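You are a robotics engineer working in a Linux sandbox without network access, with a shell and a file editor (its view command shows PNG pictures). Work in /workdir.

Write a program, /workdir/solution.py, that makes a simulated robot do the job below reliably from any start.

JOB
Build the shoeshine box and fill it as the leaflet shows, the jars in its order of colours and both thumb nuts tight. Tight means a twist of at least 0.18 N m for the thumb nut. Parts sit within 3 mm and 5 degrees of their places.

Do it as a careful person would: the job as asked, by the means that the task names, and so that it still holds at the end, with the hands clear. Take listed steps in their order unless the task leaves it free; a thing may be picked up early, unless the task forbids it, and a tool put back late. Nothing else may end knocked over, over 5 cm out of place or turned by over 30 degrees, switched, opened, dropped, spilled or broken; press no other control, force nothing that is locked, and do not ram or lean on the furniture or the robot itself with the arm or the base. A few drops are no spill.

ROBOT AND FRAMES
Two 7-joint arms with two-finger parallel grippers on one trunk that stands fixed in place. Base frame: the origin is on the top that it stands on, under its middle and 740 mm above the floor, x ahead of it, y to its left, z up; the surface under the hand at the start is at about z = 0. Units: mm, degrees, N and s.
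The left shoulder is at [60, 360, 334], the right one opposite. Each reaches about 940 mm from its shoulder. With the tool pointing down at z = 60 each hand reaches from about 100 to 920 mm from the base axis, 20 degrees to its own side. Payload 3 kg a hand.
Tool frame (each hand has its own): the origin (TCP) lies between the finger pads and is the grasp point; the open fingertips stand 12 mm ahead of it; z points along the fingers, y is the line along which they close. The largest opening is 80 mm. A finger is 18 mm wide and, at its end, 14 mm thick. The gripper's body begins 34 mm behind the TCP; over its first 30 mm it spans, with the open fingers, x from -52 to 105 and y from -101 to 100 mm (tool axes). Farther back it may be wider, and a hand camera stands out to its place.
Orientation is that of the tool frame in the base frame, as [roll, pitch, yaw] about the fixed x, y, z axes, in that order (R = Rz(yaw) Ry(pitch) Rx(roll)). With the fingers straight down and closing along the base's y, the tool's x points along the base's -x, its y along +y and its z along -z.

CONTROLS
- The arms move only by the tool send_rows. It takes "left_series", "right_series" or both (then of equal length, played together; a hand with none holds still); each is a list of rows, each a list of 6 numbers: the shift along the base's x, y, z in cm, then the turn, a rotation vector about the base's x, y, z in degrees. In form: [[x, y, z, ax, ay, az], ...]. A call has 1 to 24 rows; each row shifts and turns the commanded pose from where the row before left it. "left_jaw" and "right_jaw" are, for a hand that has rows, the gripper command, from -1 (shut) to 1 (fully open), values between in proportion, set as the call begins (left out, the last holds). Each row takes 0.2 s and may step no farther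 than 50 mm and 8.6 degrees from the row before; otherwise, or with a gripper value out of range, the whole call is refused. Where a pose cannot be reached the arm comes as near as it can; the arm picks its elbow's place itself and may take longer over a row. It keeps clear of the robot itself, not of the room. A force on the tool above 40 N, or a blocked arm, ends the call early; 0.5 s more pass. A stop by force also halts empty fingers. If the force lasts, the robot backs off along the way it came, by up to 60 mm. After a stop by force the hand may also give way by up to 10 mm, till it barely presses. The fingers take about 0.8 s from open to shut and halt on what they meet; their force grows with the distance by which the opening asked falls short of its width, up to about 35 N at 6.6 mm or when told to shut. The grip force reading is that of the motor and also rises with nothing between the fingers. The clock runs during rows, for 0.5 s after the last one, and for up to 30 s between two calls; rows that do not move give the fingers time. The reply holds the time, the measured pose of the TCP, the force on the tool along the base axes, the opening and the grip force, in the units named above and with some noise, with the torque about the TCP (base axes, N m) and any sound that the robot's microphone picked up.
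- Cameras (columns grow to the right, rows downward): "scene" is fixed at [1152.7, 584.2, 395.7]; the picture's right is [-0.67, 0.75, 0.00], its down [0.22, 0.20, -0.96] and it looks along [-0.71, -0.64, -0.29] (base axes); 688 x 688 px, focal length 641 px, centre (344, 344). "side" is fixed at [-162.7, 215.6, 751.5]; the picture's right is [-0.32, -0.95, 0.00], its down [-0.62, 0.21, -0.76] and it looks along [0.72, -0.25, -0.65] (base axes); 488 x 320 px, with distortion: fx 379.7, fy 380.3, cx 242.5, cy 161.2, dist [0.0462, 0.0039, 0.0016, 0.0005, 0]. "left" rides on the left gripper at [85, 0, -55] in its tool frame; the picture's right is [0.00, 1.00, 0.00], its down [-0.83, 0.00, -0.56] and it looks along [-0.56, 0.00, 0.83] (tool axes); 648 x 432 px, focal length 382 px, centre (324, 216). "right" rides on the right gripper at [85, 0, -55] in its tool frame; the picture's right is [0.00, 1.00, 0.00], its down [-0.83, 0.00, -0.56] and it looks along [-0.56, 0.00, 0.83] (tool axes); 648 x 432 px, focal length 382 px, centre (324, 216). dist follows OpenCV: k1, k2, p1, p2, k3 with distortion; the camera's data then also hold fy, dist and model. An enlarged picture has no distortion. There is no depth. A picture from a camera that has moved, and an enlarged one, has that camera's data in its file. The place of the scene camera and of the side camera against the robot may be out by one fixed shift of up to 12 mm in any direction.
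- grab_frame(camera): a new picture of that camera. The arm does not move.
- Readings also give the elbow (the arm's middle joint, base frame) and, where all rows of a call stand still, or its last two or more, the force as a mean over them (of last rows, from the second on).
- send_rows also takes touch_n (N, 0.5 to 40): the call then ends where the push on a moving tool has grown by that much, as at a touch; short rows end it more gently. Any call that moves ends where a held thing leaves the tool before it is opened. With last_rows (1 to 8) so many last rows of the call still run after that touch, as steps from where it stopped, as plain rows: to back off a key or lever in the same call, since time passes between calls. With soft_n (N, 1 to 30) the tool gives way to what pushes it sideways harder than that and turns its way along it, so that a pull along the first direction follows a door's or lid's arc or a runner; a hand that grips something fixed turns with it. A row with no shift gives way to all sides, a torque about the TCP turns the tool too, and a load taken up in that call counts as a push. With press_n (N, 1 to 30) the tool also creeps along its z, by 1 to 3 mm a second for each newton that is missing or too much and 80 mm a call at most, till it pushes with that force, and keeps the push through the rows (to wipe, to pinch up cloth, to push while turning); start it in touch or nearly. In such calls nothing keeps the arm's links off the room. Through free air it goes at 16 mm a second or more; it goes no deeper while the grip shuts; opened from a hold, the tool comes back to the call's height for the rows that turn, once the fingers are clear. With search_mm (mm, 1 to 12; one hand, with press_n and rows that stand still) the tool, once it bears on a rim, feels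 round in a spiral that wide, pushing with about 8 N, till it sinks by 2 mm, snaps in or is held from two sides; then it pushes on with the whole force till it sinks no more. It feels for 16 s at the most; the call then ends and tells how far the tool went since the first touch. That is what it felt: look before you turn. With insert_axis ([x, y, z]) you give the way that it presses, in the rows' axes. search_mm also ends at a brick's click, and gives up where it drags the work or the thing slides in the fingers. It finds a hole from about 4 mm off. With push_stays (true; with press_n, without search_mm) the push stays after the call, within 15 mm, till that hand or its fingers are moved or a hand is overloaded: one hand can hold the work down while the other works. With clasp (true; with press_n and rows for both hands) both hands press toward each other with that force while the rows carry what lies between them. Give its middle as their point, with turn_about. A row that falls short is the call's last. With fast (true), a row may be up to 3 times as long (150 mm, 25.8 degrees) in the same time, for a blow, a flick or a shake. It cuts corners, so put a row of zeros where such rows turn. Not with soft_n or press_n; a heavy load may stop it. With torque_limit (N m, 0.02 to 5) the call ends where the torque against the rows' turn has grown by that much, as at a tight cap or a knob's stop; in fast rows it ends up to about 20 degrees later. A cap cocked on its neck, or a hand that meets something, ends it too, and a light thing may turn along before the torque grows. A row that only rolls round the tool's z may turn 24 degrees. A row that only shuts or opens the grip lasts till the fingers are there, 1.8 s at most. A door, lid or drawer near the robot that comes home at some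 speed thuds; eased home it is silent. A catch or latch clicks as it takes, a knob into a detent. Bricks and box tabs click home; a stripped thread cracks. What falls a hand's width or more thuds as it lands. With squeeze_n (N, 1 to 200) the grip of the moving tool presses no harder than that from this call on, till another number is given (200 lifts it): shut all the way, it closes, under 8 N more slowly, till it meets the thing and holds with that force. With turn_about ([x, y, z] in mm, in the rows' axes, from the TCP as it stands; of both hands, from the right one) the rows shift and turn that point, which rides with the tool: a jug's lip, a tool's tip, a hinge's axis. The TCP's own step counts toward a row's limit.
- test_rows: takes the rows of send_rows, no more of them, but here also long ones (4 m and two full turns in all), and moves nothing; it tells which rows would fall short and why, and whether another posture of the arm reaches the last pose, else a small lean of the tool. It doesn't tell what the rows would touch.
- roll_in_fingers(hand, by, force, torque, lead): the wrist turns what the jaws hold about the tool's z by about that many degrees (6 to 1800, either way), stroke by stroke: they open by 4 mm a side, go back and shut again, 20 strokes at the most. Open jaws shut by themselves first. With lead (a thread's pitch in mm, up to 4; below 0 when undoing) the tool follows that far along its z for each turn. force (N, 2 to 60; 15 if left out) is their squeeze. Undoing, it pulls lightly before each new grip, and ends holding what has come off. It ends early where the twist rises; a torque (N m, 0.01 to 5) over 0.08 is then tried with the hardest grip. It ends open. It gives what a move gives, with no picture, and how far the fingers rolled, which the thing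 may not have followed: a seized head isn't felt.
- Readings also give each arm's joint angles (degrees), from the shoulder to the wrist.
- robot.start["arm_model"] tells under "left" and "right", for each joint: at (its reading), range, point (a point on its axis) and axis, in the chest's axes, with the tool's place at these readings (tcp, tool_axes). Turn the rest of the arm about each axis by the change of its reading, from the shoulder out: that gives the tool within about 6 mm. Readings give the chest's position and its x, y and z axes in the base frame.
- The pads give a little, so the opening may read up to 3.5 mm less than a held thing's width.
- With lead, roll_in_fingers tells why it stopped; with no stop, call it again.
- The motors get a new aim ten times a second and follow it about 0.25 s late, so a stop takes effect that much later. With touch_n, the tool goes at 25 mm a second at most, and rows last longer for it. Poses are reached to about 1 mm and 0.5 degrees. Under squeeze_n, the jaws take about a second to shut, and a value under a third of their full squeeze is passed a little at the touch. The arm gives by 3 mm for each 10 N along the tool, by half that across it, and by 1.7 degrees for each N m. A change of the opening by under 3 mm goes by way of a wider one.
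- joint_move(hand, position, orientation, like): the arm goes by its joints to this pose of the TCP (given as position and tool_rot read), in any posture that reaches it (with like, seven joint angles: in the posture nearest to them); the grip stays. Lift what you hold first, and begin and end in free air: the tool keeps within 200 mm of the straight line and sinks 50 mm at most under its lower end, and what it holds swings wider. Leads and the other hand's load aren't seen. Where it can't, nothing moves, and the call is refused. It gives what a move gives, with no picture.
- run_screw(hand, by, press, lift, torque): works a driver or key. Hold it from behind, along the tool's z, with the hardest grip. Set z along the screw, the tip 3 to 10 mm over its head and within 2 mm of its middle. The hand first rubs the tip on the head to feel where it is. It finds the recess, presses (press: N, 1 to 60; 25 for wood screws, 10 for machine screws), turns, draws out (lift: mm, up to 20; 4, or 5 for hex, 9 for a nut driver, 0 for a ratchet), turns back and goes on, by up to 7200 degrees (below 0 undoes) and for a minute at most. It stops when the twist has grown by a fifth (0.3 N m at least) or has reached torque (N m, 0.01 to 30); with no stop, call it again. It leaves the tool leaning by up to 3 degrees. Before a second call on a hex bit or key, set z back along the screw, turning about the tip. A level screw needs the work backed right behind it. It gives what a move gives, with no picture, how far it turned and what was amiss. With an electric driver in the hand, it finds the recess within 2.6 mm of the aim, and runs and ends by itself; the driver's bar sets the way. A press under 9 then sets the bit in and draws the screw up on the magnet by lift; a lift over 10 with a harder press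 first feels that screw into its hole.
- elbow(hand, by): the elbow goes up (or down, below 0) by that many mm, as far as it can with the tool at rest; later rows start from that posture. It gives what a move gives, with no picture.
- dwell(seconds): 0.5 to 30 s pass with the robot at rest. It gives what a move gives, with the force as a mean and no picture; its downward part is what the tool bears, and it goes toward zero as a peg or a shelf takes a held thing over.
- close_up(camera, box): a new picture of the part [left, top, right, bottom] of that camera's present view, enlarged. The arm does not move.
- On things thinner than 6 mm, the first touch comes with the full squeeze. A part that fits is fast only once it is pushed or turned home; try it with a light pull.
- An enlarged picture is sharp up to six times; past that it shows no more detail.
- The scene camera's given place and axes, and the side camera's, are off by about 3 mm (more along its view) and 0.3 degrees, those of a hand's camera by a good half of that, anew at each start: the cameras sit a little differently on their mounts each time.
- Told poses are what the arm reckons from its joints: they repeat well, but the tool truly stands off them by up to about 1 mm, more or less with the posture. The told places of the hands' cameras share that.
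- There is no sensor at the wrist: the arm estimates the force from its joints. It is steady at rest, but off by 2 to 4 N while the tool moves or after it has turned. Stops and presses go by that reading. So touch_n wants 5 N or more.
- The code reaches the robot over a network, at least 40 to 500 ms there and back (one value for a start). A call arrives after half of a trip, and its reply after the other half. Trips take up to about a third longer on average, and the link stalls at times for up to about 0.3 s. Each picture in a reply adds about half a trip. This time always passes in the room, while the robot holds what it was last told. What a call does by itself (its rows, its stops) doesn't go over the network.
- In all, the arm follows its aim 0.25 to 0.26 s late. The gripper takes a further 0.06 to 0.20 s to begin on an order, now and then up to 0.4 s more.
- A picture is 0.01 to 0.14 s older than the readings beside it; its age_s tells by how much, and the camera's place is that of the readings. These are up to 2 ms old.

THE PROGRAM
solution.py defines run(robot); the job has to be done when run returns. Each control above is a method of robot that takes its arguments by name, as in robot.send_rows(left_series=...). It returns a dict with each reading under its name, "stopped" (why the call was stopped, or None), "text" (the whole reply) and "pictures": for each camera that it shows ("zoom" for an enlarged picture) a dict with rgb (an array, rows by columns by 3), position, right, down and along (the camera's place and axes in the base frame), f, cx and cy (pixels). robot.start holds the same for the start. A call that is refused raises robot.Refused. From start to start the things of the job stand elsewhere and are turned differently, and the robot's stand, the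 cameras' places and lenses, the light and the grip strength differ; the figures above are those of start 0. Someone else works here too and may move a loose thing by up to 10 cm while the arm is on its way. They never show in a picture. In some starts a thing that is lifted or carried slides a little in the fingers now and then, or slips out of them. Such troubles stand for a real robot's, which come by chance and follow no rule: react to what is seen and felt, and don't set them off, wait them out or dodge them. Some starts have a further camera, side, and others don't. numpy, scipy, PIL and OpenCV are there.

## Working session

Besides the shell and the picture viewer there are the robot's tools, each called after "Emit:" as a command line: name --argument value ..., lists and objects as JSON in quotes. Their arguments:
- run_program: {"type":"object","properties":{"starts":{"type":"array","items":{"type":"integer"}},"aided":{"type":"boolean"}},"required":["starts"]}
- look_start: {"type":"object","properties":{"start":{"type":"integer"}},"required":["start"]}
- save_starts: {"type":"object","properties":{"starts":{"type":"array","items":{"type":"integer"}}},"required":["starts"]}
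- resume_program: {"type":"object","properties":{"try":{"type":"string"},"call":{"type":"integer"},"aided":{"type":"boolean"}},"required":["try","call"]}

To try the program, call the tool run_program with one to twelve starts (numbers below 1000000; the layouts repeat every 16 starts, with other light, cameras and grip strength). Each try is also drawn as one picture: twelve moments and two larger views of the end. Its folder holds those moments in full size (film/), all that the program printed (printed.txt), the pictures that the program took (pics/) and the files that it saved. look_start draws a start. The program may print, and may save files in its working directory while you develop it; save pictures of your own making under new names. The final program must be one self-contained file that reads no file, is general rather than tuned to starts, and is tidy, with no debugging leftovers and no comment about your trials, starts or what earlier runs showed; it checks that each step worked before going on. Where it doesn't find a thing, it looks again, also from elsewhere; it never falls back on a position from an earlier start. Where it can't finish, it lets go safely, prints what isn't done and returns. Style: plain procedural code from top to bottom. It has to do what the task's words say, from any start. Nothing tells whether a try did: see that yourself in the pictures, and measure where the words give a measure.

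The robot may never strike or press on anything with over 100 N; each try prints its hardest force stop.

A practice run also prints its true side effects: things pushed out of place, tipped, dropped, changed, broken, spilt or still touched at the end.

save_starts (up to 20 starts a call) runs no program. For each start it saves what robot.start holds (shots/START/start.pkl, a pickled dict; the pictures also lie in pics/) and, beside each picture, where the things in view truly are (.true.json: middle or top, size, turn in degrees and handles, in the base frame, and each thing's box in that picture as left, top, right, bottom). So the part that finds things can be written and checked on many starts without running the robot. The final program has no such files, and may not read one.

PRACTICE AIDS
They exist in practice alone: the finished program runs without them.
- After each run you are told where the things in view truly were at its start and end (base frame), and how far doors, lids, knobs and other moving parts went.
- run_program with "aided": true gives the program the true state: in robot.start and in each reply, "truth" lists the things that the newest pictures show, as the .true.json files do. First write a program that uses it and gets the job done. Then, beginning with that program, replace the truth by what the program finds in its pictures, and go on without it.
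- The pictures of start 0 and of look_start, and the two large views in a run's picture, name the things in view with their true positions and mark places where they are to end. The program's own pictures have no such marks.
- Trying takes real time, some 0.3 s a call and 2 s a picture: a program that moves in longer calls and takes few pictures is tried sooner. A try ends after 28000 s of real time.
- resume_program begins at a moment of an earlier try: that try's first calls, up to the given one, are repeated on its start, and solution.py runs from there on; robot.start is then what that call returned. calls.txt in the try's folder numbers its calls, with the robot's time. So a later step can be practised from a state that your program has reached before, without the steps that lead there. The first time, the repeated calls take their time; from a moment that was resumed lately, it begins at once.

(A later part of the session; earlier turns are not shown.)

```bash
cd /workdir/dev; sed -n 1,420p p5_job.py
```

```text
# ---------------------------------------------------------------- the kit

def grips(width, wide, loose, z, xs=(0,), ys=(0,), yaws=(0,), tilts=(0,), slants=(0,), back=0):
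    """Poses of the tool on a part, best first, with the openings that hold it, take it and let it go.

    With a slant the hand comes leaning to one side, and the part rocks into line as the fingers shut.
    """
    return [{"width": width, "wide": wide, "loose": loose, "tilt": tilt, "slant": slant,
             "pose": shift(x, y, z) @ pointing_down(yaw, tilt) @ shift(z=-back),
             "approach": shift(x, y, z) @ turn(x=slant) @ pointing_down(yaw, tilt) @ shift(z=-back)}
            for slant, x, y, yaw, tilt in product(slants, xs, ys, yaws, tilts)]


def handling(rest, turns, entry=0, stop=0, span=0, usual=(), spare=()):
    """What handling a kind of part needs.

    rest: its height as laid out; turns: how many turns about its upright leave it the same;
    entry, stop: how far above its seat it enters its place and is let go; span: how far out its fitting ends lie;
    usual, spare: its grips, and further ones for when it lies askew or hemmed in.
    """
    choices = [{**grip, "handicap": 3 * rank ** 0.4 + 8 * (rank >= len(usual)) + abs(grip["slant"]) / 2}
               for rank, grip in enumerate([*usual, *spare])]
    return {"rest": rest, "turns": [turn(z=360 * k / turns) for k in range(turns)], "grips": choices,
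            "entry": entry, "stop": stop, "ends": lattice((-span, span), (0,), (0,))}


KINDS = {
    "frame": handling(0, 2),
    "leaflet": handling(2, 1),
    "jar holder": handling(9, 2, 10, 0, 104,
                           grips(56, 68, 64, 15, [28]) + grips(24, 38, 32, 16, [34, -34], yaws=[90], tilts=[0, 20, -15]),
                           grips(56, 72, 62, 8, [0, 30, -30], tilts=[0, 20, -15], slants=[0, 12, -12], back=7)),
    "brush holder": handling(9, 2, 10, 0, 104,
                             grips(56, 67, 59, 18, [33]) + grips(7, 22, 14, 18, [20], [24.5, -24.5]),
                             grips(7, 26, 14, 18, [0, 30, -30], [24.5, -24.5], tilts=[0, 20, -15], slants=[0, 15, -15])),
    "jar": handling(9, 24, 16, 0, 0,
                    grips(45, 60, 52, 33, tilts=[0, 20]),
                    grips(45, 62, 52, 26, tilts=range(-175, 180, 10))),
    "dauber": handling(9, 24, 16, 0, 0,
                       grips(24.6, 42, 36, 84),
                       grips(24.6, 42, 36, 83, tilts=range(-75, 80, 10), back=5)),
    "brush": handling(9, 2, 16, 0, 55,
                      grips(40, 56, 47, 32.5, [0, 20, -20], tilts=[15]),
                      grips(40, 56, 47, 32.5, [0, 20, -20], tilts=[15, 0, 30], slants=[0, 12, -12])),
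    "end panel": handling(9, 2, 56, 0, 70,
                          grips(6, 24, 14, 104, [-20], tilts=[25]),
                          grips(6, 30, 14, 104, [0], tilts=[25, 0, -15], slants=[0, 20, -20])),
    "side panel": handling(9, 2, 56, 22, 124,
                           grips(6, 24, 9.5, 40, [56], tilts=[20]),
                           grips(6, 26, 9.5, 48, [40, 0, -40], tilts=[20, 0], slants=[0, 20, -20])),
    "top bar": handling(17, 2, 26, 0, 112,
                        grips(44, 58, 58, 9, [20, -20, 55, -55], tilts=[20]),
                        grips(44, 60, 58, 6, [20, -20], tilts=[0, 20], slants=[0, 12, -12], back=8)),
    "nut": handling(9, 12, 6.5, 0, 0,
                    grips(26, 38, 38, 14.5, yaws=[15]),
                    grips(26, 38, 38, 9.5, yaws=[15], tilts=range(-175, 180, 10), back=7)),
    "footrest": handling(12, 1, 10.5, 0, 35,
                         grips(36, 52, 52, 27, [-18], yaws=[0, 180]),
                         grips(36, 52, 52, 27, [-18], yaws=[0, 180], slants=[15, -15])),
}
# Where each hand looks first, and for what: name, kind and paint.
LOOKOUTS = [
    ("left", 510, 230, [("jar holder", "jar holder", "wood"), ("brush holder", "brush holder", "wood"),
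                        ("black jar", "jar", "black"), ("red jar", "jar", "red"), ("blue jar", "jar", "blue"),
                        ("brush", "brush", "pale wood"),
                        ("first dauber", "dauber", "bristle"), ("second dauber", "dauber", "bristle")]),
    ("left", 350, 60, [("leaflet", "leaflet", "paper")]),
    ("right", 480, -110, [("frame", "frame", "wood")]),
    ("right", 510, -410, [("top bar", "top bar", "wood"), ("footrest", "footrest", "iron"),
                          ("first nut", "nut", "brass"), ("second nut", "nut", "brass"),
                          ("first side panel", "side panel", "dark wood"),
                          ("second side panel", "side panel", "dark wood"),
                          ("first end panel", "end panel", "dark wood"),
                          ("second end panel", "end panel", "dark wood")]),
]
COLOURS = ("black", "red", "blue")
IN_SIGHT = (340, -420), (640, 400)   # the corners of the stretch of table that a hand can look straight down on
PLAN_DISCS = carry(turn(x=LEAFLET_SLOPE), lattice((99.5, 126.5, 153.5), (31,), (0,)))

# How far things may be off when they are fitted: three shifts and three turns.
AFAR = (4, 4, 3, 0.3, 0.3, 3)
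LYING = (4, 4, 0.6, 0.3, 0.3, 3)
FALLEN = (5, 5, 6, 8, 8, 8)
HELD = (2, 0.5, 2, 0.5, 3, 0.7)
SEATED = (1.5, 1.5, 1.5, 0.7, 0.7)
FRAME = (1.2, 1.2, 0.5, 0.1, 0.1, 0.3)
SCENE = (1, 1, 1, 0.04, 0.04, 0.04)
PLAIN = 0.6     # a likeness that leaves no doubt
FOUND = 0.35    # the least from afar
SEEN = 0.4      # from near by
FAINT = 0.27    # and between the fingers
HEAVIEST = 11   # N; a part that pulls harder than this is caught in something
THREAD = 7.5    # how far a nut runs down its rod
PITCH = 1.0
TIGHT = 0.22    # N m, with a margin over what the job asks


def steps_for(colours):
    """The leaflet's steps: each part's name and its place on the frame."""
    return [("jar holder", shift(0, -36, 14)), ("brush holder", shift(0, 36, 14)),
            *[(colour + " jar", shift(x, -36, 14)) for colour, x in zip(colours, (-68, 0, 68))],
            ("brush", shift(0, 36, 14)), ("first dauber", shift(-85, 36, 14)), ("second dauber", shift(85, 36, 14)),
            ("first end panel", shift(129, 0, 14) @ turn(z=90)), ("second end panel", shift(-129, 0, 14) @ turn(z=90)),
            ("first side panel", shift(0, 75, 14)), ("second side panel", shift(0, -75, 14)),
            ("top bar", shift(0, 0, 136)),
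            ("first nut", shift(112, 0, 148 + THREAD)), ("second nut", shift(-112, 0, 148 + THREAD)),
            ("footrest", shift(0, 0, 137.5))]


def kind_of(name):
    return KINDS[things[name]["kind"]]


def middle_of(name):
    corners = shape_of(name)["corners"]
    return (corners.min(axis=0) + corners.max(axis=0)) / 2


def radius_of(name):
    return min(length(shape_of(name)["corners"][:, :2]).max(), 120)


def is_round(name):
    return len(kind_of(name)["turns"]) > 2


def resting(name, pose, x, y, z):
    """The shift that brings a thing's middle from this pose to above x and y, and its lowest point to z."""
    middle, corners = carry(pose, middle_of(name)), carry(pose, shape_of(name)["corners"])
    return shift(x - middle[0], y - middle[1], z - corners[:, 2].min())


def nearest_turn(name, pose, other):
    """Of the poses that a thing can't be told from this one, the nearest to the other."""
    return min((pose @ spin for spin in kind_of(name)["turns"]), key=lambda like: length(difference(other, like)[3:]))


# ---------------------------------------------------------------- finding things

def search(views, name, x, y, reach):
    """Looks for a thing that stands as it was laid out, around a place in the views. Returns its likeness."""
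    yaws = np.arange(0, 360 / len(kind_of(name)["turns"]), np.degrees(5 / radius_of(name)))
    poses = [shift(x, y, kind_of(name)["rest"]) @ turn(z=yaw) for yaw in yaws]
    offsets = lattice(np.arange(-reach, reach, 4), np.arange(-reach, reach, 4), (0,))
    score = settle_on_best(views, name, scan(views, name, poses, offsets, 2, 6), AFAR, 6)
    if abs(pose_of(name)[2, 3] - kind_of(name)["rest"]) < 4:
        things[name]["pose"] = at_height(levelled(pose_of(name)), kind_of(name)["rest"])
    return score


def search_fallen(views, name, x, y, reach):
    """Looks for a part that may lie tipped, or on something else. Returns its likeness."""
    if is_round(name):
        tips = product([0], (0, 25, 50, 70, 90, 110, 135))
    else:
        rolls = (0, 20, 42, 65, 90) if len(kind_of(name)["turns"]) == 2 else (0, -20, 20, -42, 42)
        tips = product((0, -12, 12, -26, 26, -42, 42), rolls)
    yaws = np.arange(0, 360, np.degrees(8 / length(shape_of(name)["corners"] - middle_of(name)).max()))
    poses = [turn(z=yaw) @ turn(y=pitch) @ turn(x=roll) for pitch, roll in tips for yaw in yaws]
    offsets = lattice(np.arange(-reach, reach, 5), np.arange(-reach, reach, 5), (5, 25, 60))
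    finds = scan(views, name, [resting(name, pose, x, y, 0) @ pose for pose in poses], offsets, 3, 20)
    settle_on_best(views, name, [pose_of(name)] + finds, FALLEN, 8)
    return settle_on_best(views, name, [pose_of(name)], FALLEN, 4)


def call_hand(robot, y):
    """Picks the empty hand that is best placed to work there, and takes the other out of its way."""
    def cost(hand):
        load = sum(thing["on"] == hand for thing in things.values())
        return 1e4 * load + abs(y + 80 - PARKED[hand][1, 3]) + 280 * is_parked(hand)
    hand = min(HANDS, key=cost)
    park(robot, other_hand(hand))
    return hand


def look_for(robot, name, x, y):
    """Tells whether a thing stands near this place or, on a closer look, lies there."""
    hand = call_hand(robot, y)
    views = look_over(robot, hand, x, y, 420)
    score, standing = search(views, name, x, y, 180), pose_of(name)
    if score < PLAIN and kind_of(name)["grips"] and search_fallen(views, name, x, y, 170) > max(score + 0.1, FOUND):
        x, y, _ = carry(pose_of(name), middle_of(name))
        views = look_over(robot, hand, *np.clip((x, y), *IN_SIGHT), 310) + views
        if search_fallen(views, name, x, y, 25) > SEEN:
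            return True
    things[name]["pose"] = standing
    return score > FOUND


def locate(robot, name):
    """Looks for a thing where it was last, then around there, then over the rest of the table."""
    attach(name, None)
    last = pose_of(name)
    places = [last[:2, 3] + step for step in ((0, 0), (0, 130), (0, -130))] + [lookout[1:3] for lookout in LOOKOUTS]
    for x, y in np.clip(places, *IN_SIGHT):
        if look_for(robot, name, x, y):
            things[name]["pose"] = nearest_turn(name, pose_of(name), last)
            return True
        things[name]["pose"] = last
    return False


def read_colours(robot):
    """The order of the jars' colours in the leaflet's plan, or None."""
    x, y, _ = carry(pose_of("leaflet"), PLAN_DISCS[1])
    for distance in (340, 420):
        views = look_over(robot, call_hand(robot, y), x + 70, y, distance)
        if settle_on_best(views, "leaflet", [pose_of("leaflet")], AFAR, 6) > SEEN:
            for view in views:
                discs = colours_at(view, project(view, carry(pose_of("leaflet"), PLAN_DISCS))[0][None])[0]
                redness = (discs[:, 0] - discs[:, 2]) / discs.sum(axis=1)
                if np.diff(np.sort(redness)).min() > 0.08:
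                    return [("blue", "black", "red")[rank] for rank in np.argsort(np.argsort(redness))]
        locate(robot, "leaflet")
    return None


def calibrate_scene(robot):
    """Finds the scene camera's true place from the things that the hands have found."""
    parts = [name for name in things if not things[name]["on"]]
    view = zoom(robot, "scene", np.vstack([carry(pose_of(name), shape_of(name)["corners"]) for name in parts]))
    results = []
    for guess in lattice((-9, 0, 9), (-9, 0, 9), (0,)):
        mounts["scene"] = shift(*guess)
        fit([view], {"scene": (8, 8, 8, 0.3, 0.3, 0.3)}, 9)
        results.append((sum(support(view, name)[0] for name in parts), mounts["scene"]))
    mounts["scene"] = max(results, key=lambda result: result[0])[1]


def survey(robot):
    """Finds everything of the job. Returns what is missing, if anything is."""
    for hand, x, y, wanted in LOOKOUTS:
        park(robot, other_hand(hand))
        views = look_over(robot, hand, x, y, 450)
        if np.allclose(mounts[hand], np.eye(4)):
            calibrate_mount(robot, hand)
        for name, kind, paint in wanted:
            things[name] = {"kind": kind, "paint": paint, "on": None, "pose": shift(x, y)}
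            if search(views, name, x, y, 220) < FOUND:
                things[name]["pose"] = shift(x - 40, y)
                if not locate(robot, name):
                    return name
    if pose_of("frame")[:3, 0] @ pose_of("leaflet")[:3, 0] < 0:
        things["frame"]["pose"] = pose_of("frame") @ turn(z=180)
    calibrate_scene(robot)
    return None


# ---------------------------------------------------------------- taking a part

def ease(hand, name, part, grip, width, obstacles):
    """How well the hand can come down on a part at this pose: by the room on its way and the strain on its wrist."""
    tool, points = part @ grip, hand_model(width)["skin"]
    twist, tip = abs(difference(pointing_down(WRIST_MIDDLE[hand]), tool)[5]), max(150 - lean(tool), 0)
    if twist + 3 * tip > 150:
        return -np.inf
    fingers, body = carry(tool, points[points[:, 2] > -33]), carry(tool, points[points[:, 2] <= -33])
    room = min(body[:, 2].min() - BOARD, gap(obstacles, body, 14))
    if room < 2 or gap(obstacles, body[::7] + lattice((0,), (0,), range(10, 160, 10))[:, None], 2) < 2:
        return -np.inf
    pinch = fingers[:, 2].min() - min(carry(part, shape_of(name)["corners"])[:, 2].min(), BOARD) - 1
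    pinch = min(pinch, *(distance_to(other, fingers).min() for other in things
                         if other != name and things[other]["on"] != hand))
    return room + 5 * min(room - 6, 0) + 5 * min(pinch + 1, 0) - twist / 30 - max(twist - 110, 0) - tip / 5


def plan_ending(hand, name, grip, target, obstacles):
    """How well a part in this grip can be let go, and in which of its like turns; None stands for setting it down."""
    kind = kind_of(name)
    value, spin = max(((ease(hand, name, shift(z=kind["stop"]) @ target @ spin, grip["pose"], grip["loose"], obstacles),
                        spin) for spin in kind["turns"]), key=lambda ending: ending[0])
    if value > -15 or length(difference(pose_of(name), things[name]["home"])[:5]) < 10:
        return value, spin
    return ways_home(hand, name, grip["pose"], grip["loose"], obstacles)[0][0] - 25, None


def ways_home(hand, name, grip, width, obstacles):
    """Poses of the tool that set a part where it was laid out, with their worth, the best first.

    Upright is best. A part that has to be laid down should point the way from which it can be set upright next time.
    """
    home, ways = things[name]["home"], []
    for spin in kind_of(name)["turns"][::2 if is_round(name) else 1]:
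        for tilt in (0, -12, 12, -24, 24, -90, 90):
            pose = home @ spin @ grip @ turn(y=tilt) @ inverse(grip)
            pose = resting(name, pose, *carry(home, middle_of(name))[:2], home[2, 3]) @ pose
            handy = 15 * pose[:3, 2] @ pointing_down(WRIST_MIDDLE[hand])[:3, 0]
            ways.append((ease(hand, name, pose, grip, width, obstacles) - lean(pose) / 2 + handy, pose @ grip))
    return sorted(ways, key=lambda way: -way[0])


def plan_grip(robot, hand, name, target, blocked):
    """The grip, and which of the part's like turns to take where it lies and where it goes; None if there is no way.

    Poses of the tool at which it was blocked before are shunned.
    """
    kind, obstacles = kind_of(name), surroundings(hand, but=name)
    plans = []
    for grip in kind["grips"]:
        values = [ease(hand, name, pose_of(name) @ spin, grip["approach"], grip["wide"] + 6, obstacles)
                  for spin in kind["turns"]]
        if np.isfinite(max(values)):
            ending, there = plan_ending(hand, name, grip, target, obstacles)
            for value, here in zip(values, kind["turns"]):
                tool = pose_of(name) @ here @ grip["approach"]
                shunned = sum(max(30 - length(difference(tool, other)) / 2, 0) for other in blocked)
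                plans.append((value + ending - shunned - grip["handicap"], tool, (grip, here, there)))
        if any(plan[0] > 22 - grip["handicap"] for plan in plans):
            break
    plans.sort(key=lambda plan: -plan[0])
    return next((plan for value, tool, plan in plans[:12] if np.isfinite(value) and in_reach(robot, hand, tool)), None)


def levelled(pose):
    return shift(*pose[:3, 3]) @ turn(z=heading(pose))


def holds(hand, name):
    width = things[name]["grip"]["width"]
    return abs(opening(hand) - width) < 3 + 0.15 * width


def close_in(robot, hand, name):
    """Brings the open fingers to just over a part and measures it from two sides. Tells whether it was seen there."""
    grip = things[name]["grip"]
    level = lean(pose_of(name)) < 1 and abs(pose_of(name)[2, 3] - kind_of(name)["rest"]) < 2
    cross_over(robot, hand, shift(z=130) @ pose_of(name) @ grip["approach"] @ shift(y=40), grip["wide"])
    views = [snap(robot, hand)]
    stopped = travel(robot, hand, drawn_back(name, 45))
    views.append(snap(robot, hand))
    guesses = [shift(*guess) @ pose_of(name) for guess in lattice((0, -5, 5), (0, -5, 5), (0,))]
    spread, least = (LYING, SEEN) if level else (FALLEN, FAINT)
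    return settle_on_best(views, name, guesses, spread, 6) > least and not stopped


def take(robot, hand, name, blocked):
    """Grips a part and lifts it. Tells whether it is in the hand and has come free."""
    if not close_in(robot, hand, name):
        return False
    goal = drawn_back(name, 0)
    move(robot, hand, [drawn_back(name, 25), goal], 5, touch_n=10)
    if length(difference(tool_pose(hand), goal)) > 4:
        blocked.append(goal)
    elif settle_on_best([snap(robot, hand)], name, [pose_of(name)], LYING, 4) > FAINT:
        trim(robot, hand, goal, lattice((-30, 30), (0,), (0,)), 1.2)
        set_jaws(robot, hand, 0)
        if holds(hand, name):
            things[name].update(on=hand, pose=inverse(things[name]["grip"]["pose"]))
            lift(robot, hand, 30, 8)
            if readings[hand + "_ft_force"][2] < -HEAVIEST:
                move(robot, hand, [goal], 4)
            elif holds(hand, name):
                return True
        else:
            blocked.append(goal)
    let_go(robot, hand, name, None)
    return False


def drawn_back(name, distance):
    """The tool at its grip on a part, drawn up by that much along the faces that it is to hold."""
    grip = things[name]["grip"]
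    closing = (pose_of(name) @ grip["pose"])[:3, 1]
    return shift(*distance * ((0, 0, 1) - closing[2] * closing)) @ pose_of(name) @ grip["approach"]


def let_go(robot, hand, name, carrier):
    set_jaws(robot, hand, max(things[name]["grip"]["loose"], opening(hand)))
    attach(name, carrier)
    lift(robot, hand, 45, 15)


# ---------------------------------------------------------------- putting a part in its place

def frame_support(view):
    """The share of the edges of the frame and the parts on it that the view bears out, and their length."""
    scores, extents = np.array([support(view, name) for name in things if "frame" in (name, things[name]["on"])]).T
    return (scores @ extents + 30) / (extents.sum() + 30), extents.sum()


def measure(robot, hand, name, guesses, spread):
    """Measures a part against the frame with the hand's camera and the scene camera.

    Returns its likeness, or None if the frame isn't where it was.
    """
    corners = np.vstack([carry(pose_of(thing), shape_of(thing)["corners"]) for thing in ("frame", name)])
    views = [snap(robot, hand), zoom(robot, "scene", corners)]
    fit(views[1:], {"frame": (2, 2, 0.1, 0.05, 0.05, 0.5)}, 6)
    if frame_support(views[1])[0] < SEEN:
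        return None
    both = {"frame": FRAME, "scene": SCENE} if frame_support(views[0])[1] > 350 else {}
    if both:
        things["frame"]["pose"] = at_height(levelled(pose_of("frame")), 0.5 * pose_of("frame")[2, 3])
        fit(views, both, 4)
    settle_on_best(views, name, guesses, spread, 5)
    fit(views, {name: spread, **both}, 2)
    return likeness(views, name)


def held_spread(name):
    """HELD, which is in the tool's axes, in the axes of the part."""
    return np.sqrt(np.reshape(HELD, (2, 3)) ** 2 @ things[name]["pose"][:3, :3] ** 2).ravel()


def slid_poses(hand, name, swings):
    """How a part may have slid and swung between the pads, beginning with how it was last seen there."""
    gripped = inverse(things[name]["grip"]["pose"])
    across, _, along, _, swung, _ = difference(np.eye(4), things[name]["pose"] @ inverse(gripped))
    poses = [shift(z=z) @ tool_pose(hand) @ shift(across + x, 0, along) @ turn(y=swung + swing) @ gripped
             for z, x, swing in product((0, -6, -12, -18, -24), (0, -5, 5), swings)]
    return [pose for pose in poses if pose is poses[0] or pinched(hand, name, pose)]


def pinched(hand, name, pose):
    """Whether the fingers reach a part at this pose."""
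    points = carry(inverse(tool_pose(hand)) @ pose, shape_of(name)["skin"])
    return np.any((np.abs(points[:, 0]) < 10) & (points[:, 2] < 12))


def measure_held(robot, hand, name):
```

```bash
cd /workdir/dev; sed -n 420,700p p5_job.py
```

```text
def measure_held(robot, hand, name):
    """Measures the part in the hand against the frame. Returns its likeness, or None if the frame has moved."""
    for swings in ((0, -6, 6), (0, -15, 15, -25, 25, -35, 35, -45, 45)):
        score = measure(robot, hand, name, slid_poses(hand, name, swings), held_spread(name)) if holds(hand, name) else 0
        if not score or score > SEEN:
            break
    return score if holds(hand, name) else 0


def lower(robot, hand, depth):
    return move(robot, hand, [shift(z=-depth) @ tool_pose(hand)], 2.5, touch_n=10)


def feel_round(robot, hand, sway):
    """Sinks by 6 mm, or till it touches, going round in small circles."""
    shares = np.linspace(0, 1, 25)
    sways = 2 * sway * np.sin(np.pi * shares).clip(0, 0.5)
    phases = 8 * np.pi * shares
    way = np.zeros((len(shares), 6))
    way[:, [0, 1, 5]] = sways[:, None] * np.column_stack([np.cos(phases), np.sin(phases), 0.6 * np.sin(1.5 * phases)])
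    way[:, 2] = -6 * shares
    return send(robot, hand, np.diff(way, axis=0), touch_n=10)


def sink(robot, hand, depth):
    """Lowers the held part by that much and a little more, feeling round where it catches."""
    bottom = tool_pose(hand)[2, 3] - depth - 2
    lower(robot, hand, max(depth + 2, 0))
    for sway in (0.7, 1.4):
        if tool_pose(hand)[2, 3] > bottom + 4.5:
            lift(robot, hand, 3, 3)
            if not feel_round(robot, hand, sway):
                lower(robot, hand, tool_pose(hand)[2, 3] - bottom)


def put(robot, hand, name, place):
    """Carries the held part to its place and lowers it in. Tells whether it went in."""
    entry, stop, ends = (kind_of(name)[key] for key in ("entry", "stop", "ends"))
    inside, tries = stop if entry < 20 else entry - 8, 0

    def goal(height):
        return shift(z=height) @ pose_of("frame") @ place @ inverse(things[name]["pose"])

    def heights():
        return carry(inverse(pose_of("frame") @ place) @ pose_of(name), ends)[:, 2]

    cross_over(robot, hand, goal(entry + 20))
    for _ in range(22):
        score = measure_held(robot, hand, name)
        if score is None and locate(robot, "frame"):
            park(robot, other_hand(hand))
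            cross_over(robot, hand, goal(entry + 20))
        elif not score or score < FAINT:
            return False
        elif tries and heights().max() < inside + 3.5:
            if heights().mean() > stop + 1.5:
                sink(robot, hand, heights().mean() - stop)
            return True
        elif length(difference(tool_pose(hand), goal(entry + 6))) > 5:
            move(robot, hand, [goal(max(heights().mean(), entry + 8)), goal(entry + 6)], 12)
        else:
            aim = shift(*carry(turn(z=110 * tries), (tries > 1, 0, 0))) @ goal(entry + 2)
            move(robot, hand, [aim])
            trim(robot, hand, aim, carry(things[name]["pose"], ends), 0.7)
            if not tries or not feel_round(robot, hand, 1.3):
                lower(robot, hand, heights().mean() - inside + 2)
            tries += 1
    return False


def set_down(robot, hand, name):
    """Puts the held part back where it was laid out, as nearly upright as the hand can set it, and lets go."""
    ways = ways_home(hand, name, inverse(things[name]["pose"]), things[name]["grip"]["loose"], surroundings(hand))
    goal = next((tool for _, tool in ways[:12] if in_reach(robot, hand, tool)), ways[0][1])
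    cross_over(robot, hand, shift(z=40) @ goal)
    if opening(hand) > 2:
        sink(robot, hand, tool_pose(hand)[2, 3] - goal[2, 3])
    let_go(robot, hand, name, None)


def sits(name, place):
    """Whether a part is at its place."""
    seat = nearest_turn(name, pose_of("frame") @ place, pose_of(name))
    pose, middle = inverse(seat) @ pose_of(name), middle_of(name)
    return (length(carry(pose, middle) - middle) < 3 and carry(pose, kind_of(name)["ends"])[:, 2].max() < 4.5
            and lean(pose) < 4.5 and (is_round(name) or abs(heading(pose)) < 4.5))


def inspect(robot, hand, name, place):
    """Looks at a part from two sides. Returns whether it sits at its place, and whether it was seen at all."""
    attach(name, "frame")
    spread = (*SEATED, np.degrees(1.5 / radius_of(name)))
    for aside in (45, -90):
        cross_over(robot, hand, tool_pose(hand) @ shift(y=aside))
        guesses = [nearest_turn(name, pose_of("frame") @ place, pose_of(name)), pose_of(name)]
        seen = (measure(robot, hand, name, guesses, spread) or 0) > SEEN
        if seen and sits(name, place):
            return True, True
    return False, seen


def choose_hand(robot, name, place, blocked):
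    """The hand that can take a part to its place, and its plan, which is None if neither can."""
    hand = call_hand(robot, pose_of(name)[1, 3])
    plan = plan_grip(robot, hand, name, pose_of("frame") @ place, blocked)
    if plan:
        return hand, plan
    park(robot, hand)
    return other_hand(hand), plan_grip(robot, other_hand(hand), name, pose_of("frame") @ place, blocked)


def bring(robot, hand, name, place, plan, blocked):
    """Takes a part and puts it in its place, or else sets it down to be taken anew. Tells whether it was put in."""
    grip, here, there = plan
    things[name].update(grip=grip, pose=things[name]["pose"] @ here)
    if not take(robot, hand, name, blocked):
        return False
    if there is not None and put(robot, hand, name, place @ there):
        let_go(robot, hand, name, "frame")
        return True
    if opening(hand) > 2:
        set_down(robot, hand, name)
    return False


def install(robot, name, place):
    """Brings a part to its place, over again if it is gone, slips or sits badly. Tells whether it is there.

    In between it is set down at its home: where it was laid out or, for a jar, in the room that a holder has left.
    """
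    things[name]["home"] = things["brush holder"]["home"] if things[name]["kind"] == "jar" else pose_of(name)
    blocked = []
    for _ in range(8):
        hand, plan = choose_hand(robot, name, place, blocked)
        if not plan:
            return False
        done = seen = False
        if sits(name, place) or bring(robot, hand, name, place, plan, blocked):
            done, seen = inspect(robot, hand, name, place)
        if done or not (seen or locate(robot, name)):
            return done
    return False


# ---------------------------------------------------------------- tightening a nut

def stroke(robot, hand, angle):
    """Turns the gripped nut on and lets go. Returns the twist, and whether the pads slid round the nut.

    The opening changes only where the pads ride over the nut's corners. The arm's twist reading has
    an offset, so it is taken against the reading with the fingers open.
    """
    moments, widths = [], []
    for part in (angle - 20, 10, 10):
        axis, rows = tool_pose(hand)[:3, 2], 3 + part // 24
        send(robot, hand, [np.concatenate([axis * PITCH / 360, axis]) * part / rows] * rows)
        moments.append(readings[hand + "_moment"][2])
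        widths.append(opening(hand))
    set_jaws(robot, hand, 36)
    return max(moments) - readings[hand + "_moment"][2], np.ptp(widths) > 0.15


def tighten(robot, name, place):
    """Runs a nut down from the start of its thread. Tells whether it is down and stands fast in three strokes running."""
    hand = call_hand(robot, pose_of(name)[1, 3])
    yaw = WRIST_MIDDLE[hand] + 60 + (heading(pose_of(name)) + 15 - WRIST_MIDDLE[hand]) % 30
    start = at_height(shift(*pose_of(name)[:2, 3]), (pose_of("frame") @ place)[2, 3] + 14.5) @ pointing_down(yaw)
    travel(robot, hand, shift(z=20) @ start, 36)
    run_down, twists, tight = 0, [], False
    while not tight and len(twists) < 12:
        move(robot, hand, [shift(z=-min(run_down, THREAD)) @ start], 5)
        set_jaws(robot, hand, 0)
        if not holds(hand, name):
            break
        angle = 30 if twists else 150
        twist, slid = stroke(robot, hand, angle)
        twists = twists + [twist] if slid or run_down > THREAD else []
        tight = len(twists) >= 3 and sorted(twists)[-2] > TIGHT
        run_down += PITCH * angle / 360
    let_go(robot, hand, name, "frame")
    return inspect(robot, hand, name, shift(z=-THREAD) @ place)[0] and tight


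# ---------------------------------------------------------------- the job

def begin(robot):
    for store in (things, mounts, readings):
        store.clear()
    note(robot.start)
    mounts.update({camera: np.eye(4) for camera in (*HANDS, "scene")})
    things.update({hand + " hand": {"kind": "hand", "on": hand, "pose": np.eye(4)} for hand in HANDS})


def measure_frame(robot):
    """Measures the bare frame from near by. Tells whether it was found."""
    for _ in range(2):
        park(robot, "right")
        above = shift(*pose_of("frame")[:2, 3], 190) @ pointing_down(WRIST_MIDDLE["left"]) @ shift(x=40)
        travel(robot, "left", above, 80)
        if measure(robot, "left", "frame", [], FRAME) is not None:
            return True
        locate(robot, "frame")
    return False


def build(robot):
    """Takes the leaflet's steps in their order. Returns what isn't done, if anything."""
    missing = survey(robot)
    if missing:
        return f"anything, as the {missing} wasn't found"
    colours = read_colours(robot)
    if not colours:
        return "anything, as the leaflet couldn't be read"
    if not measure_frame(robot):
        return "anything, as the frame couldn't be measured"
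    steps = steps_for(colours)
    for count, (name, place) in enumerate(steps):
        later = "".join(", the " + step[0] for step in steps[count + 1:])
        if not install(robot, name, place):
            return f"the {name}{later}"
        if things[name]["kind"] == "nut" and not (tighten(robot, name, place) or tighten(robot, name, place)):
            return f"tightening the {name}{later}"
    return None


def clear_hands(robot):
    for name in things:
        if things[name]["on"] in HANDS and things[name]["kind"] != "hand":
            set_down(robot, things[name]["on"], name)
    for hand in HANDS:
        park(robot, hand)


def run(robot):
    begin(robot)
    try:
        undone = build(robot)
    except robot.Refused as refusal:
        undone = f"the rest of the job, as a call was refused: {refusal}"
    clear_hands(robot)
    print(f"Not done: {undone}." if undone else "The box is built and filled, and both nuts are tight.")
```

```bash
cd /workdir/dev; cat p3_find.py p4_move.py
```

```text
# ---------------------------------------------------------------- searching pictures

def lattice(xs, ys, zs):
    return np.stack(np.meshgrid(xs, ys, zs), axis=-1).reshape(-1, 3).astype(float)


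# A paint is its share of red less that of blue, its share of green (percent) and its log brightness,
# then how far each of them may differ.
PAINTS = {
    "wood": ((24, 32.4, 0.0), (5, 1.5, 0.6)), "dark wood": ((27, 30.9, -0.55), (13, 2, 0.65)),
    "pale wood": ((20, 33.9, 0.25), (3.5, 1.5, 0.4)), "brass": ((40, 37.7, 0.0), (8, 3, 0.7)),
    "iron": ((0, 33.2, 0.3), (4, 2, 0.6)), "bristle": ((3, 33, -2.0), (18, 9, 1.2)),
    "paper": ((2, 33.5, 0.3), (5, 2, 0.6)), "black": ((1, 33.3, -0.85), (5, 2.5, 0.5)),
    "red": ((32, 23.3, -0.3), (12, 5, 0.6)), "blue": ((-29, 28.2, -0.4), (12, 4, 0.6)),
}
# Points in each kind of thing that show its paint.
PAINTED = {
    "frame": lattice((-129, 129), (-80, 80), (8, 60)),
    "jar holder": lattice((-98, -34, 34, 98), (-19, 19), (12,)),
    "brush holder": lattice((-100, -74, 74, 100), (-17, 17), (12,)),
    "top bar": lattice((-125, -60, 60, 125), (-12, 12), (8,)),
    "side panel": lattice((-110, -30, 30, 110), (0,), (35, 46)),
    "end panel": lattice((-22, 0, 22), (0,), (90, 114)),
    "jar": lattice((-12, 0, 12), (-12, 12), (42,)),
    "dauber": lattice((-6, 0, 6), (-6, 0, 6), (97,)),
    "brush": lattice((-50, -17, 17, 50), (-9, 9), (30,)),
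    "nut": lattice((-6, 6), (-6, 6), (10,)),
    "footrest": lattice((-49.4, -20, 26.4, 53.4), (-10, 10), (30,)),
    "leaflet": carry(turn(x=LEAFLET_SLOPE), lattice((-195, -95, 40, 192), (30, 70), (0,))),
}


def paint_match(view, colours, paint):
    """How well colours agree with a paint (0 to 1), judged against the white of the camera's own fingers."""
    hand = view["camera"]
    side = view["openings"][hand] / 2 + 12
    fingers = project(view, carry(view["tools"][hand], lattice((8.7,), (-side, side), (-2, 2, 6))))[0]
    balanced = (colours + 1) / np.median(colours_at(view, fingers[None])[0] + 1, axis=0)
    shares = balanced @ [[100, 0], [0, 100], [-100, 0]] / balanced.sum(axis=-1, keepdims=True)
    brightness = np.log((colours.mean(axis=-1, keepdims=True) + 1) / np.median(view["image"].mean(axis=2)))
    middle, spread = PAINTS[paint]
    return np.exp(-0.5 * length((np.concatenate([shares, brightness], axis=-1) - middle) / spread) ** 4)


def edge_maps(view, name, slack):
    """For each of eight directions, how plainly an edge that no other thing accounts for runs near each pixel."""
    image = view["image"]
    gx, gy = (cv2.Sobel(image, cv2.CV_32F, 1 - k, k) / 8 for k in (0, 1))
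    xx, yy, xy = (gx * gx).sum(axis=2), (gy * gy).sum(axis=2), (gx * gy).sum(axis=2)
    contrast = np.sqrt(xx + yy) / (1.5 * faintest(view, image))
    for other in things.keys() - {name}:
        for column, row in visible_edges(view, other)["pixels"].round():
            cv2.circle(contrast, (int(column), int(row)), 3, 0, -1)
    normal = 0.5 * np.arctan2(2 * xy, xx - yy)
    disc = cv2.getStructuringElement(cv2.MORPH_ELLIPSE, (2 * slack + 1,) * 2)
    maps = [contrast ** 2 / (1 + contrast ** 2) * np.sin(normal - k * np.pi / 8) ** 10 for k in range(8)]
    return np.array([cv2.GaussianBlur(cv2.dilate(m, disc), (0, 0), slack) for m in maps])


def look_up(view, maps, pixels, *layers):
    column, row = np.moveaxis(pixels.round().clip(0, np.array(maps.shape[:-3:-1]) - 1).astype(int), -1, 0)
    return maps[(*layers, row, column)] * in_picture(view, pixels)


def agreement(view, maps, name, pose, offsets, samples):
    """For each offset from the pose, how well the view's paint and edges go with the thing standing there."""
    shape, eye = shape_of(name), eye_pose(view)[:3, 3]
    spots = project(view, carry(pose, PAINTED[things[name]["kind"]]) + offsets[:, None])[0]
    paint = 0.3 + look_up(view, maps[0], spots).mean(axis=1)
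    if not samples:
        return paint
    points, tangents, spans = wire(shape, pose, eye)
    run = np.cumsum(spans * length(np.cross(tangents, points - eye)))
    index = np.searchsorted(run, np.linspace(0, run[-1], samples, endpoint=False))
    index = index[~hidden(points[index], eye, shape, pose, -0.12)]
    pixels, ahead = (project(view, points[index] + step * tangents[index] + offsets[:, None])[0] for step in (0, 1))
    ways = np.round(np.angle((ahead - pixels) @ [1, 1j]) * 8 / np.pi).astype(int) % 8
    return paint * (0.1 + look_up(view, maps[1], pixels, ways).sum(axis=1) / (len(index) + 1))


def scan(views, name, poses, offsets, slack, count):
    """The best few of all these poses with all these offsets."""
    maps = [(paint_match(view, view["image"], things[name]["paint"]), edge_maps(view, name, slack)) for view in views]
    finds = []
    for pose in poses:
        places = offsets
        for used, samples, kept in ((1, 0, 2500), (1, 40, 200), (len(views), 200, 40)):
            score = np.prod([agreement(views[k], maps[k], name, pose, places, samples) for k in range(used)], axis=0)
            best = np.argsort(-score)[:kept]
            score, places = score[best], places[best]
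        finds += [(value, shift(*place) @ pose) for value, place in zip(score, places)]
    tried, chosen = [], []
    for _, pose in sorted(finds, key=lambda find: -find[0])[:400]:
        corners = carry(pose, shape_of(name)["corners"])
        if len(chosen) < count and all(length(corners - other).mean() > 7 for other in tried):
            tried.append(corners)
            chosen += [] if taken(name, pose) else [pose]
    return chosen


def distance_to(name, points):
    """How far points are outside a thing at least; below zero inside it."""
    local = carry(inverse(pose_of(name)), points)
    return np.min([(local @ planes[:, :3].T + planes[:, 3]).max(axis=1) for planes in shape_of(name)["solids"]], axis=0)


def taken(name, pose):
    """Whether the thing would stick in another."""
    points = carry(pose, shape_of(name)["skin"][::9])
    inside = np.zeros(len(points), bool)
    for other, thing in things.items():
        if name not in (other, thing["on"]) and thing["on"] not in HANDS:
            hollow = other == "frame" or (thing["on"] == "frame" and thing["kind"] != things[name]["kind"])
            inside |= distance_to(other, points) < (-6 if hollow else 2)
    return inside.mean() > 0.2


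def likeness(views, name):
    """How well all the views that show a thing bear out its edges and its paint, from 0 to 1."""
    scores, extents = np.array([support(view, name) for view in views]).T
    for k, view in enumerate(views):
        spots = carry(pose_of(name, view), PAINTED[things[name]["kind"]])
        pixels = project(view, spots)[0]
        shown = in_picture(view, pixels) & ~covered(view, spots, name, False)
        if view["camera"] in HANDS and shown.any():
            scores[k] *= 0.5 + 0.5 * paint_match(view, colours_at(view, pixels[None, shown]), things[name]["paint"]).mean()
    mean = scores @ extents / (extents.sum() + 1)
    return 0.25 * mean + 0.75 * ((scores * extents + 40 * mean) / (extents + 40)).min()


def settle_on_best(views, name, poses, spread, reach):
    """Fits a thing from each of the poses, the likeliest first, keeps the best result and returns its likeness."""
    best, kept = 0.0, things[name]["pose"]
    for pose in poses:
        things[name]["pose"] = inverse(carrier_pose(things[name]["on"], views[0])) @ pose
        fit(views, {name: spread}, reach)
        score = likeness(views, name)
        if score > best + 0.04 and not taken(name, pose_of(name, views[0])):
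            best, kept = score, things[name]["pose"]
    things[name]["pose"] = kept
    return best


# ---------------------------------------------------------------- moving

WRIST_MIDDLE = {"left": 100.0, "right": 260.0}
BOARD = 9.0         # the height of the boards on which the parts are laid out
LOWEST_WAY = 68.0   # clears the racks and stands, and the jars wherever they may have been put


def pointing_down(yaw, tilt=0.0):
    """The tool pointing down with its camera toward yaw; tilt swings the camera's view toward straight down."""
    return turn(z=yaw) @ turn(x=180) @ turn(y=tilt)


PARKED = {"left": shift(400, 480, 380) @ pointing_down(150), "right": shift(450, -450, 380) @ pointing_down(230)}


def note(reply):
    readings.update({key: value for key, value in reply.items() if key != "pictures"})
    return reply


def as_row(step):
    return (np.asarray(step) * [0.1, 0.1, 0.1, 1, 1, 1]).tolist()


def send(robot, hand, steps, **options):
    """Sends steps (mm and degrees) to one arm and tells why they were stopped, if they were."""
    rows = [as_row(step) for step in steps]
    for first in range(0, len(rows), 24):
        stopped = note(robot.send_rows(**{hand + "_series": rows[first:first + 24]}, **options))["stopped"]
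        if stopped:
            return stopped
    return None


def between(hand, start, end, shares):
    """Poses on the straight way between two, with the wrist turning through the middle of its range."""
    middle = pointing_down(WRIST_MIDDLE[hand])
    first, last = difference(middle, start), difference(middle, end)
    steps = [first + share * (last - first) for share in shares]
    return [shift(*step[:3]) @ turn(*step[3:]) @ middle for step in steps]


def move(robot, hand, goals, stride=40.0, **options):
    """Takes the tool through the poses, by at most stride mm a row."""
    path = [tool_pose(hand)]
    for goal in goals:
        halfway = difference(path[-1], between(hand, path[-1], goal, [0.5])[0])
        count = int(max(2 * length(halfway[:3]) / stride, 2 * length(halfway[3:]) / 8)) + 1
        sizes = np.array([0.4] + [1] * count + [0.4] if count > 1 else [1])
        path += between(hand, path[-1], goal, np.cumsum(sizes) / sizes.sum())
    return send(robot, hand, [difference(a, b) for a, b in zip(path, path[1:])], **options)


def trim(robot, hand, goal, points, tolerance):
    """Corrects the tool till these points (tool frame) are within the tolerance of where the goal puts them."""
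    for _ in range(4):
        if length((carry(tool_pose(hand), points) - carry(goal, points)) * [1, 1, 0.3]).max() < tolerance:
            return
        send(robot, hand, [0.6 * difference(tool_pose(hand), goal).clip(-4, 4)])


def jaw(hand, width):
    return {hand + "_jaw": float(np.clip(width / 40 - 1, -1, 1))}


def set_jaws(robot, hand, width):
    send(robot, hand, [np.zeros(6)] * 2, **jaw(hand, width))


def surroundings(hand, but=None):
    """The faces of everything that doesn't move with this hand."""
    return cKDTree(np.vstack([carry(pose_of(name), shape_of(name)["skin"]) for name in things
                              if name != but and things[name]["on"] != hand]), balanced_tree=False)


def gap(obstacles, points, enough):
    return min(obstacles.query(points, distance_upper_bound=enough)[0].min(), enough)


def at_height(pose, height):
    return shift(z=height - pose[2, 3]) @ pose


def unwind(robot, hand):
    """Brings the elbow back over the arm's line, since with every move it may wander farther to the side."""
    joints = np.array(readings[hand + "_joint angles"])
    low, high = robot.start["arm_model"][hand]["range"][6]
    if abs(joints[2]) > 15 and low + 25 < joints[6] < high - 25:
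        with suppress(robot.Refused):
            note(robot.joint_move(hand=hand, position=readings[hand + "_position"],
                                  orientation=readings[hand + "_tool_rot"],
                                  like=(joints + joints[2] * np.array([1, 0, -1, 0, 0, 0, 0])).tolist()))


def cross_over(robot, hand, goal, width=None):
    """Goes up and across to above the goal, as low as the things on the way allow; there the jaws go to the width."""
    start, obstacles = tool_pose(hand), surroundings(hand)
    load = [carry(thing["pose"], shape_of(name)["skin"]) for name, thing in things.items() if thing["on"] == hand]
    load = np.vstack(load + [hand_model(width)["skin"]] if width else load)[::3]
    way = between(hand, start, goal, np.linspace(0, 1, int(length(difference(start, goal)) / 15) + 2))
    swept = np.vstack([carry(at_height(pose, 0), load) for pose in way])
    height = max(start[2, 3], goal[2, 3], LOWEST_WAY - swept[:, 2].min())
    while height < 400 and gap(obstacles, swept + [0, 0, height], 18) < 18:
        height += 15
    if width and height > start[2, 3]:
        move(robot, hand, [at_height(start, height)])
    jaws = jaw(hand, width) if width else {}
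    stopped = move(robot, hand, [at_height(start, height), at_height(goal, height)], **jaws)
    if not stopped:
        unwind(robot, hand)
    return stopped


def travel(robot, hand, goal, width=None):
    stopped = cross_over(robot, hand, goal, width)
    return stopped or (move(robot, hand, [goal], 20) if tool_pose(hand)[2, 3] > goal[2, 3] + 5 else None)


def lift(robot, hand, height, stride):
    return move(robot, hand, [shift(z=height) @ tool_pose(hand)], stride)


def in_reach(robot, hand, goal):
    way = between(hand, tool_pose(hand), goal, (0, 0.5, 1))
    rows = [as_row(difference(a, b)) for a, b in zip(way, way[1:])]
    return "row 2" not in robot.test_rows(**{hand + "_series": rows})["text"]


def is_parked(hand):
    return length(difference(tool_pose(hand), PARKED[hand])) < 30


def park(robot, hand):
    if not is_parked(hand):
        travel(robot, hand, PARKED[hand])


def other_hand(hand):
    return HANDS[hand == "left"]


# ---------------------------------------------------------------- looking

def snap(robot, camera):
    return make_view(note(robot.grab_frame(camera=camera))["pictures"][camera], camera)


def zoom(robot, camera, points):
    """An enlarged picture that just takes in the points."""
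    whole = make_view(robot.start["pictures"][camera], camera)
    full = np.array(whole["image"].shape[1::-1])
    pixels = project(whole, points)[0].clip(0, full)
    size = full * np.clip(((np.ptp(pixels, axis=0) + 16) / full).max(), 1 / 6, 1)
    corner = ((pixels.min(0) + pixels.max(0) - size) / 2).clip(0, full - size)
    box = [int(round(value)) for value in (*corner, *(corner + size))]
    return make_view(note(robot.close_up(camera=camera, box=box))["pictures"]["zoom"], camera)


def look_over(robot, hand, x, y, distance):
    """Two pictures of a place on the table, from above and a little to either side."""
    views = []
    for side in (1, -1):
        camera = shift(x, y) @ turn(x=7 * side, y=8 * side) @ shift(z=distance)
        for yaw in (180, WRIST_MIDDLE[hand], 2 * WRIST_MIDDLE[hand] - 180):
            tool = camera @ pointing_down(yaw, CAMERA_SLANT) @ shift(*-CAMERA_PLACE)
            if in_reach(robot, hand, tool):
                travel(robot, hand, tool, 80)
                break
        views.append(snap(robot, hand))
    return views


def calibrate_mount(robot, hand):
    """Finds how the camera sits on the hand from where it shows the open fingers."""
    name = hand + " hand"
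    pads = [lattice((-9, 9), (side * 37, side * 62), (-10, 14)) for side in (-1, 1)]
    views = [zoom(robot, hand, carry(tool_pose(hand), pad)) for pad in pads]
    results = []
    for guess in lattice((-2, 2), (-3, 0, 3), (0,)):
        things[name]["pose"] = shift(*guess)
        fit(views, {name: (3, 3, 3, 0.08, 0.08, 0.08)}, 5)
        results.append((min(support(view, name, 0.2)[0] for view in views), things[name]["pose"]))
    score, pose = max(results, key=lambda result: result[0])
    things[name]["pose"] = np.eye(4)
    if score > 0.5:
        mounts[hand] = inverse(pose @ CAMERA_SEAT) @ CAMERA_SEAT
    return score > 0.5
```

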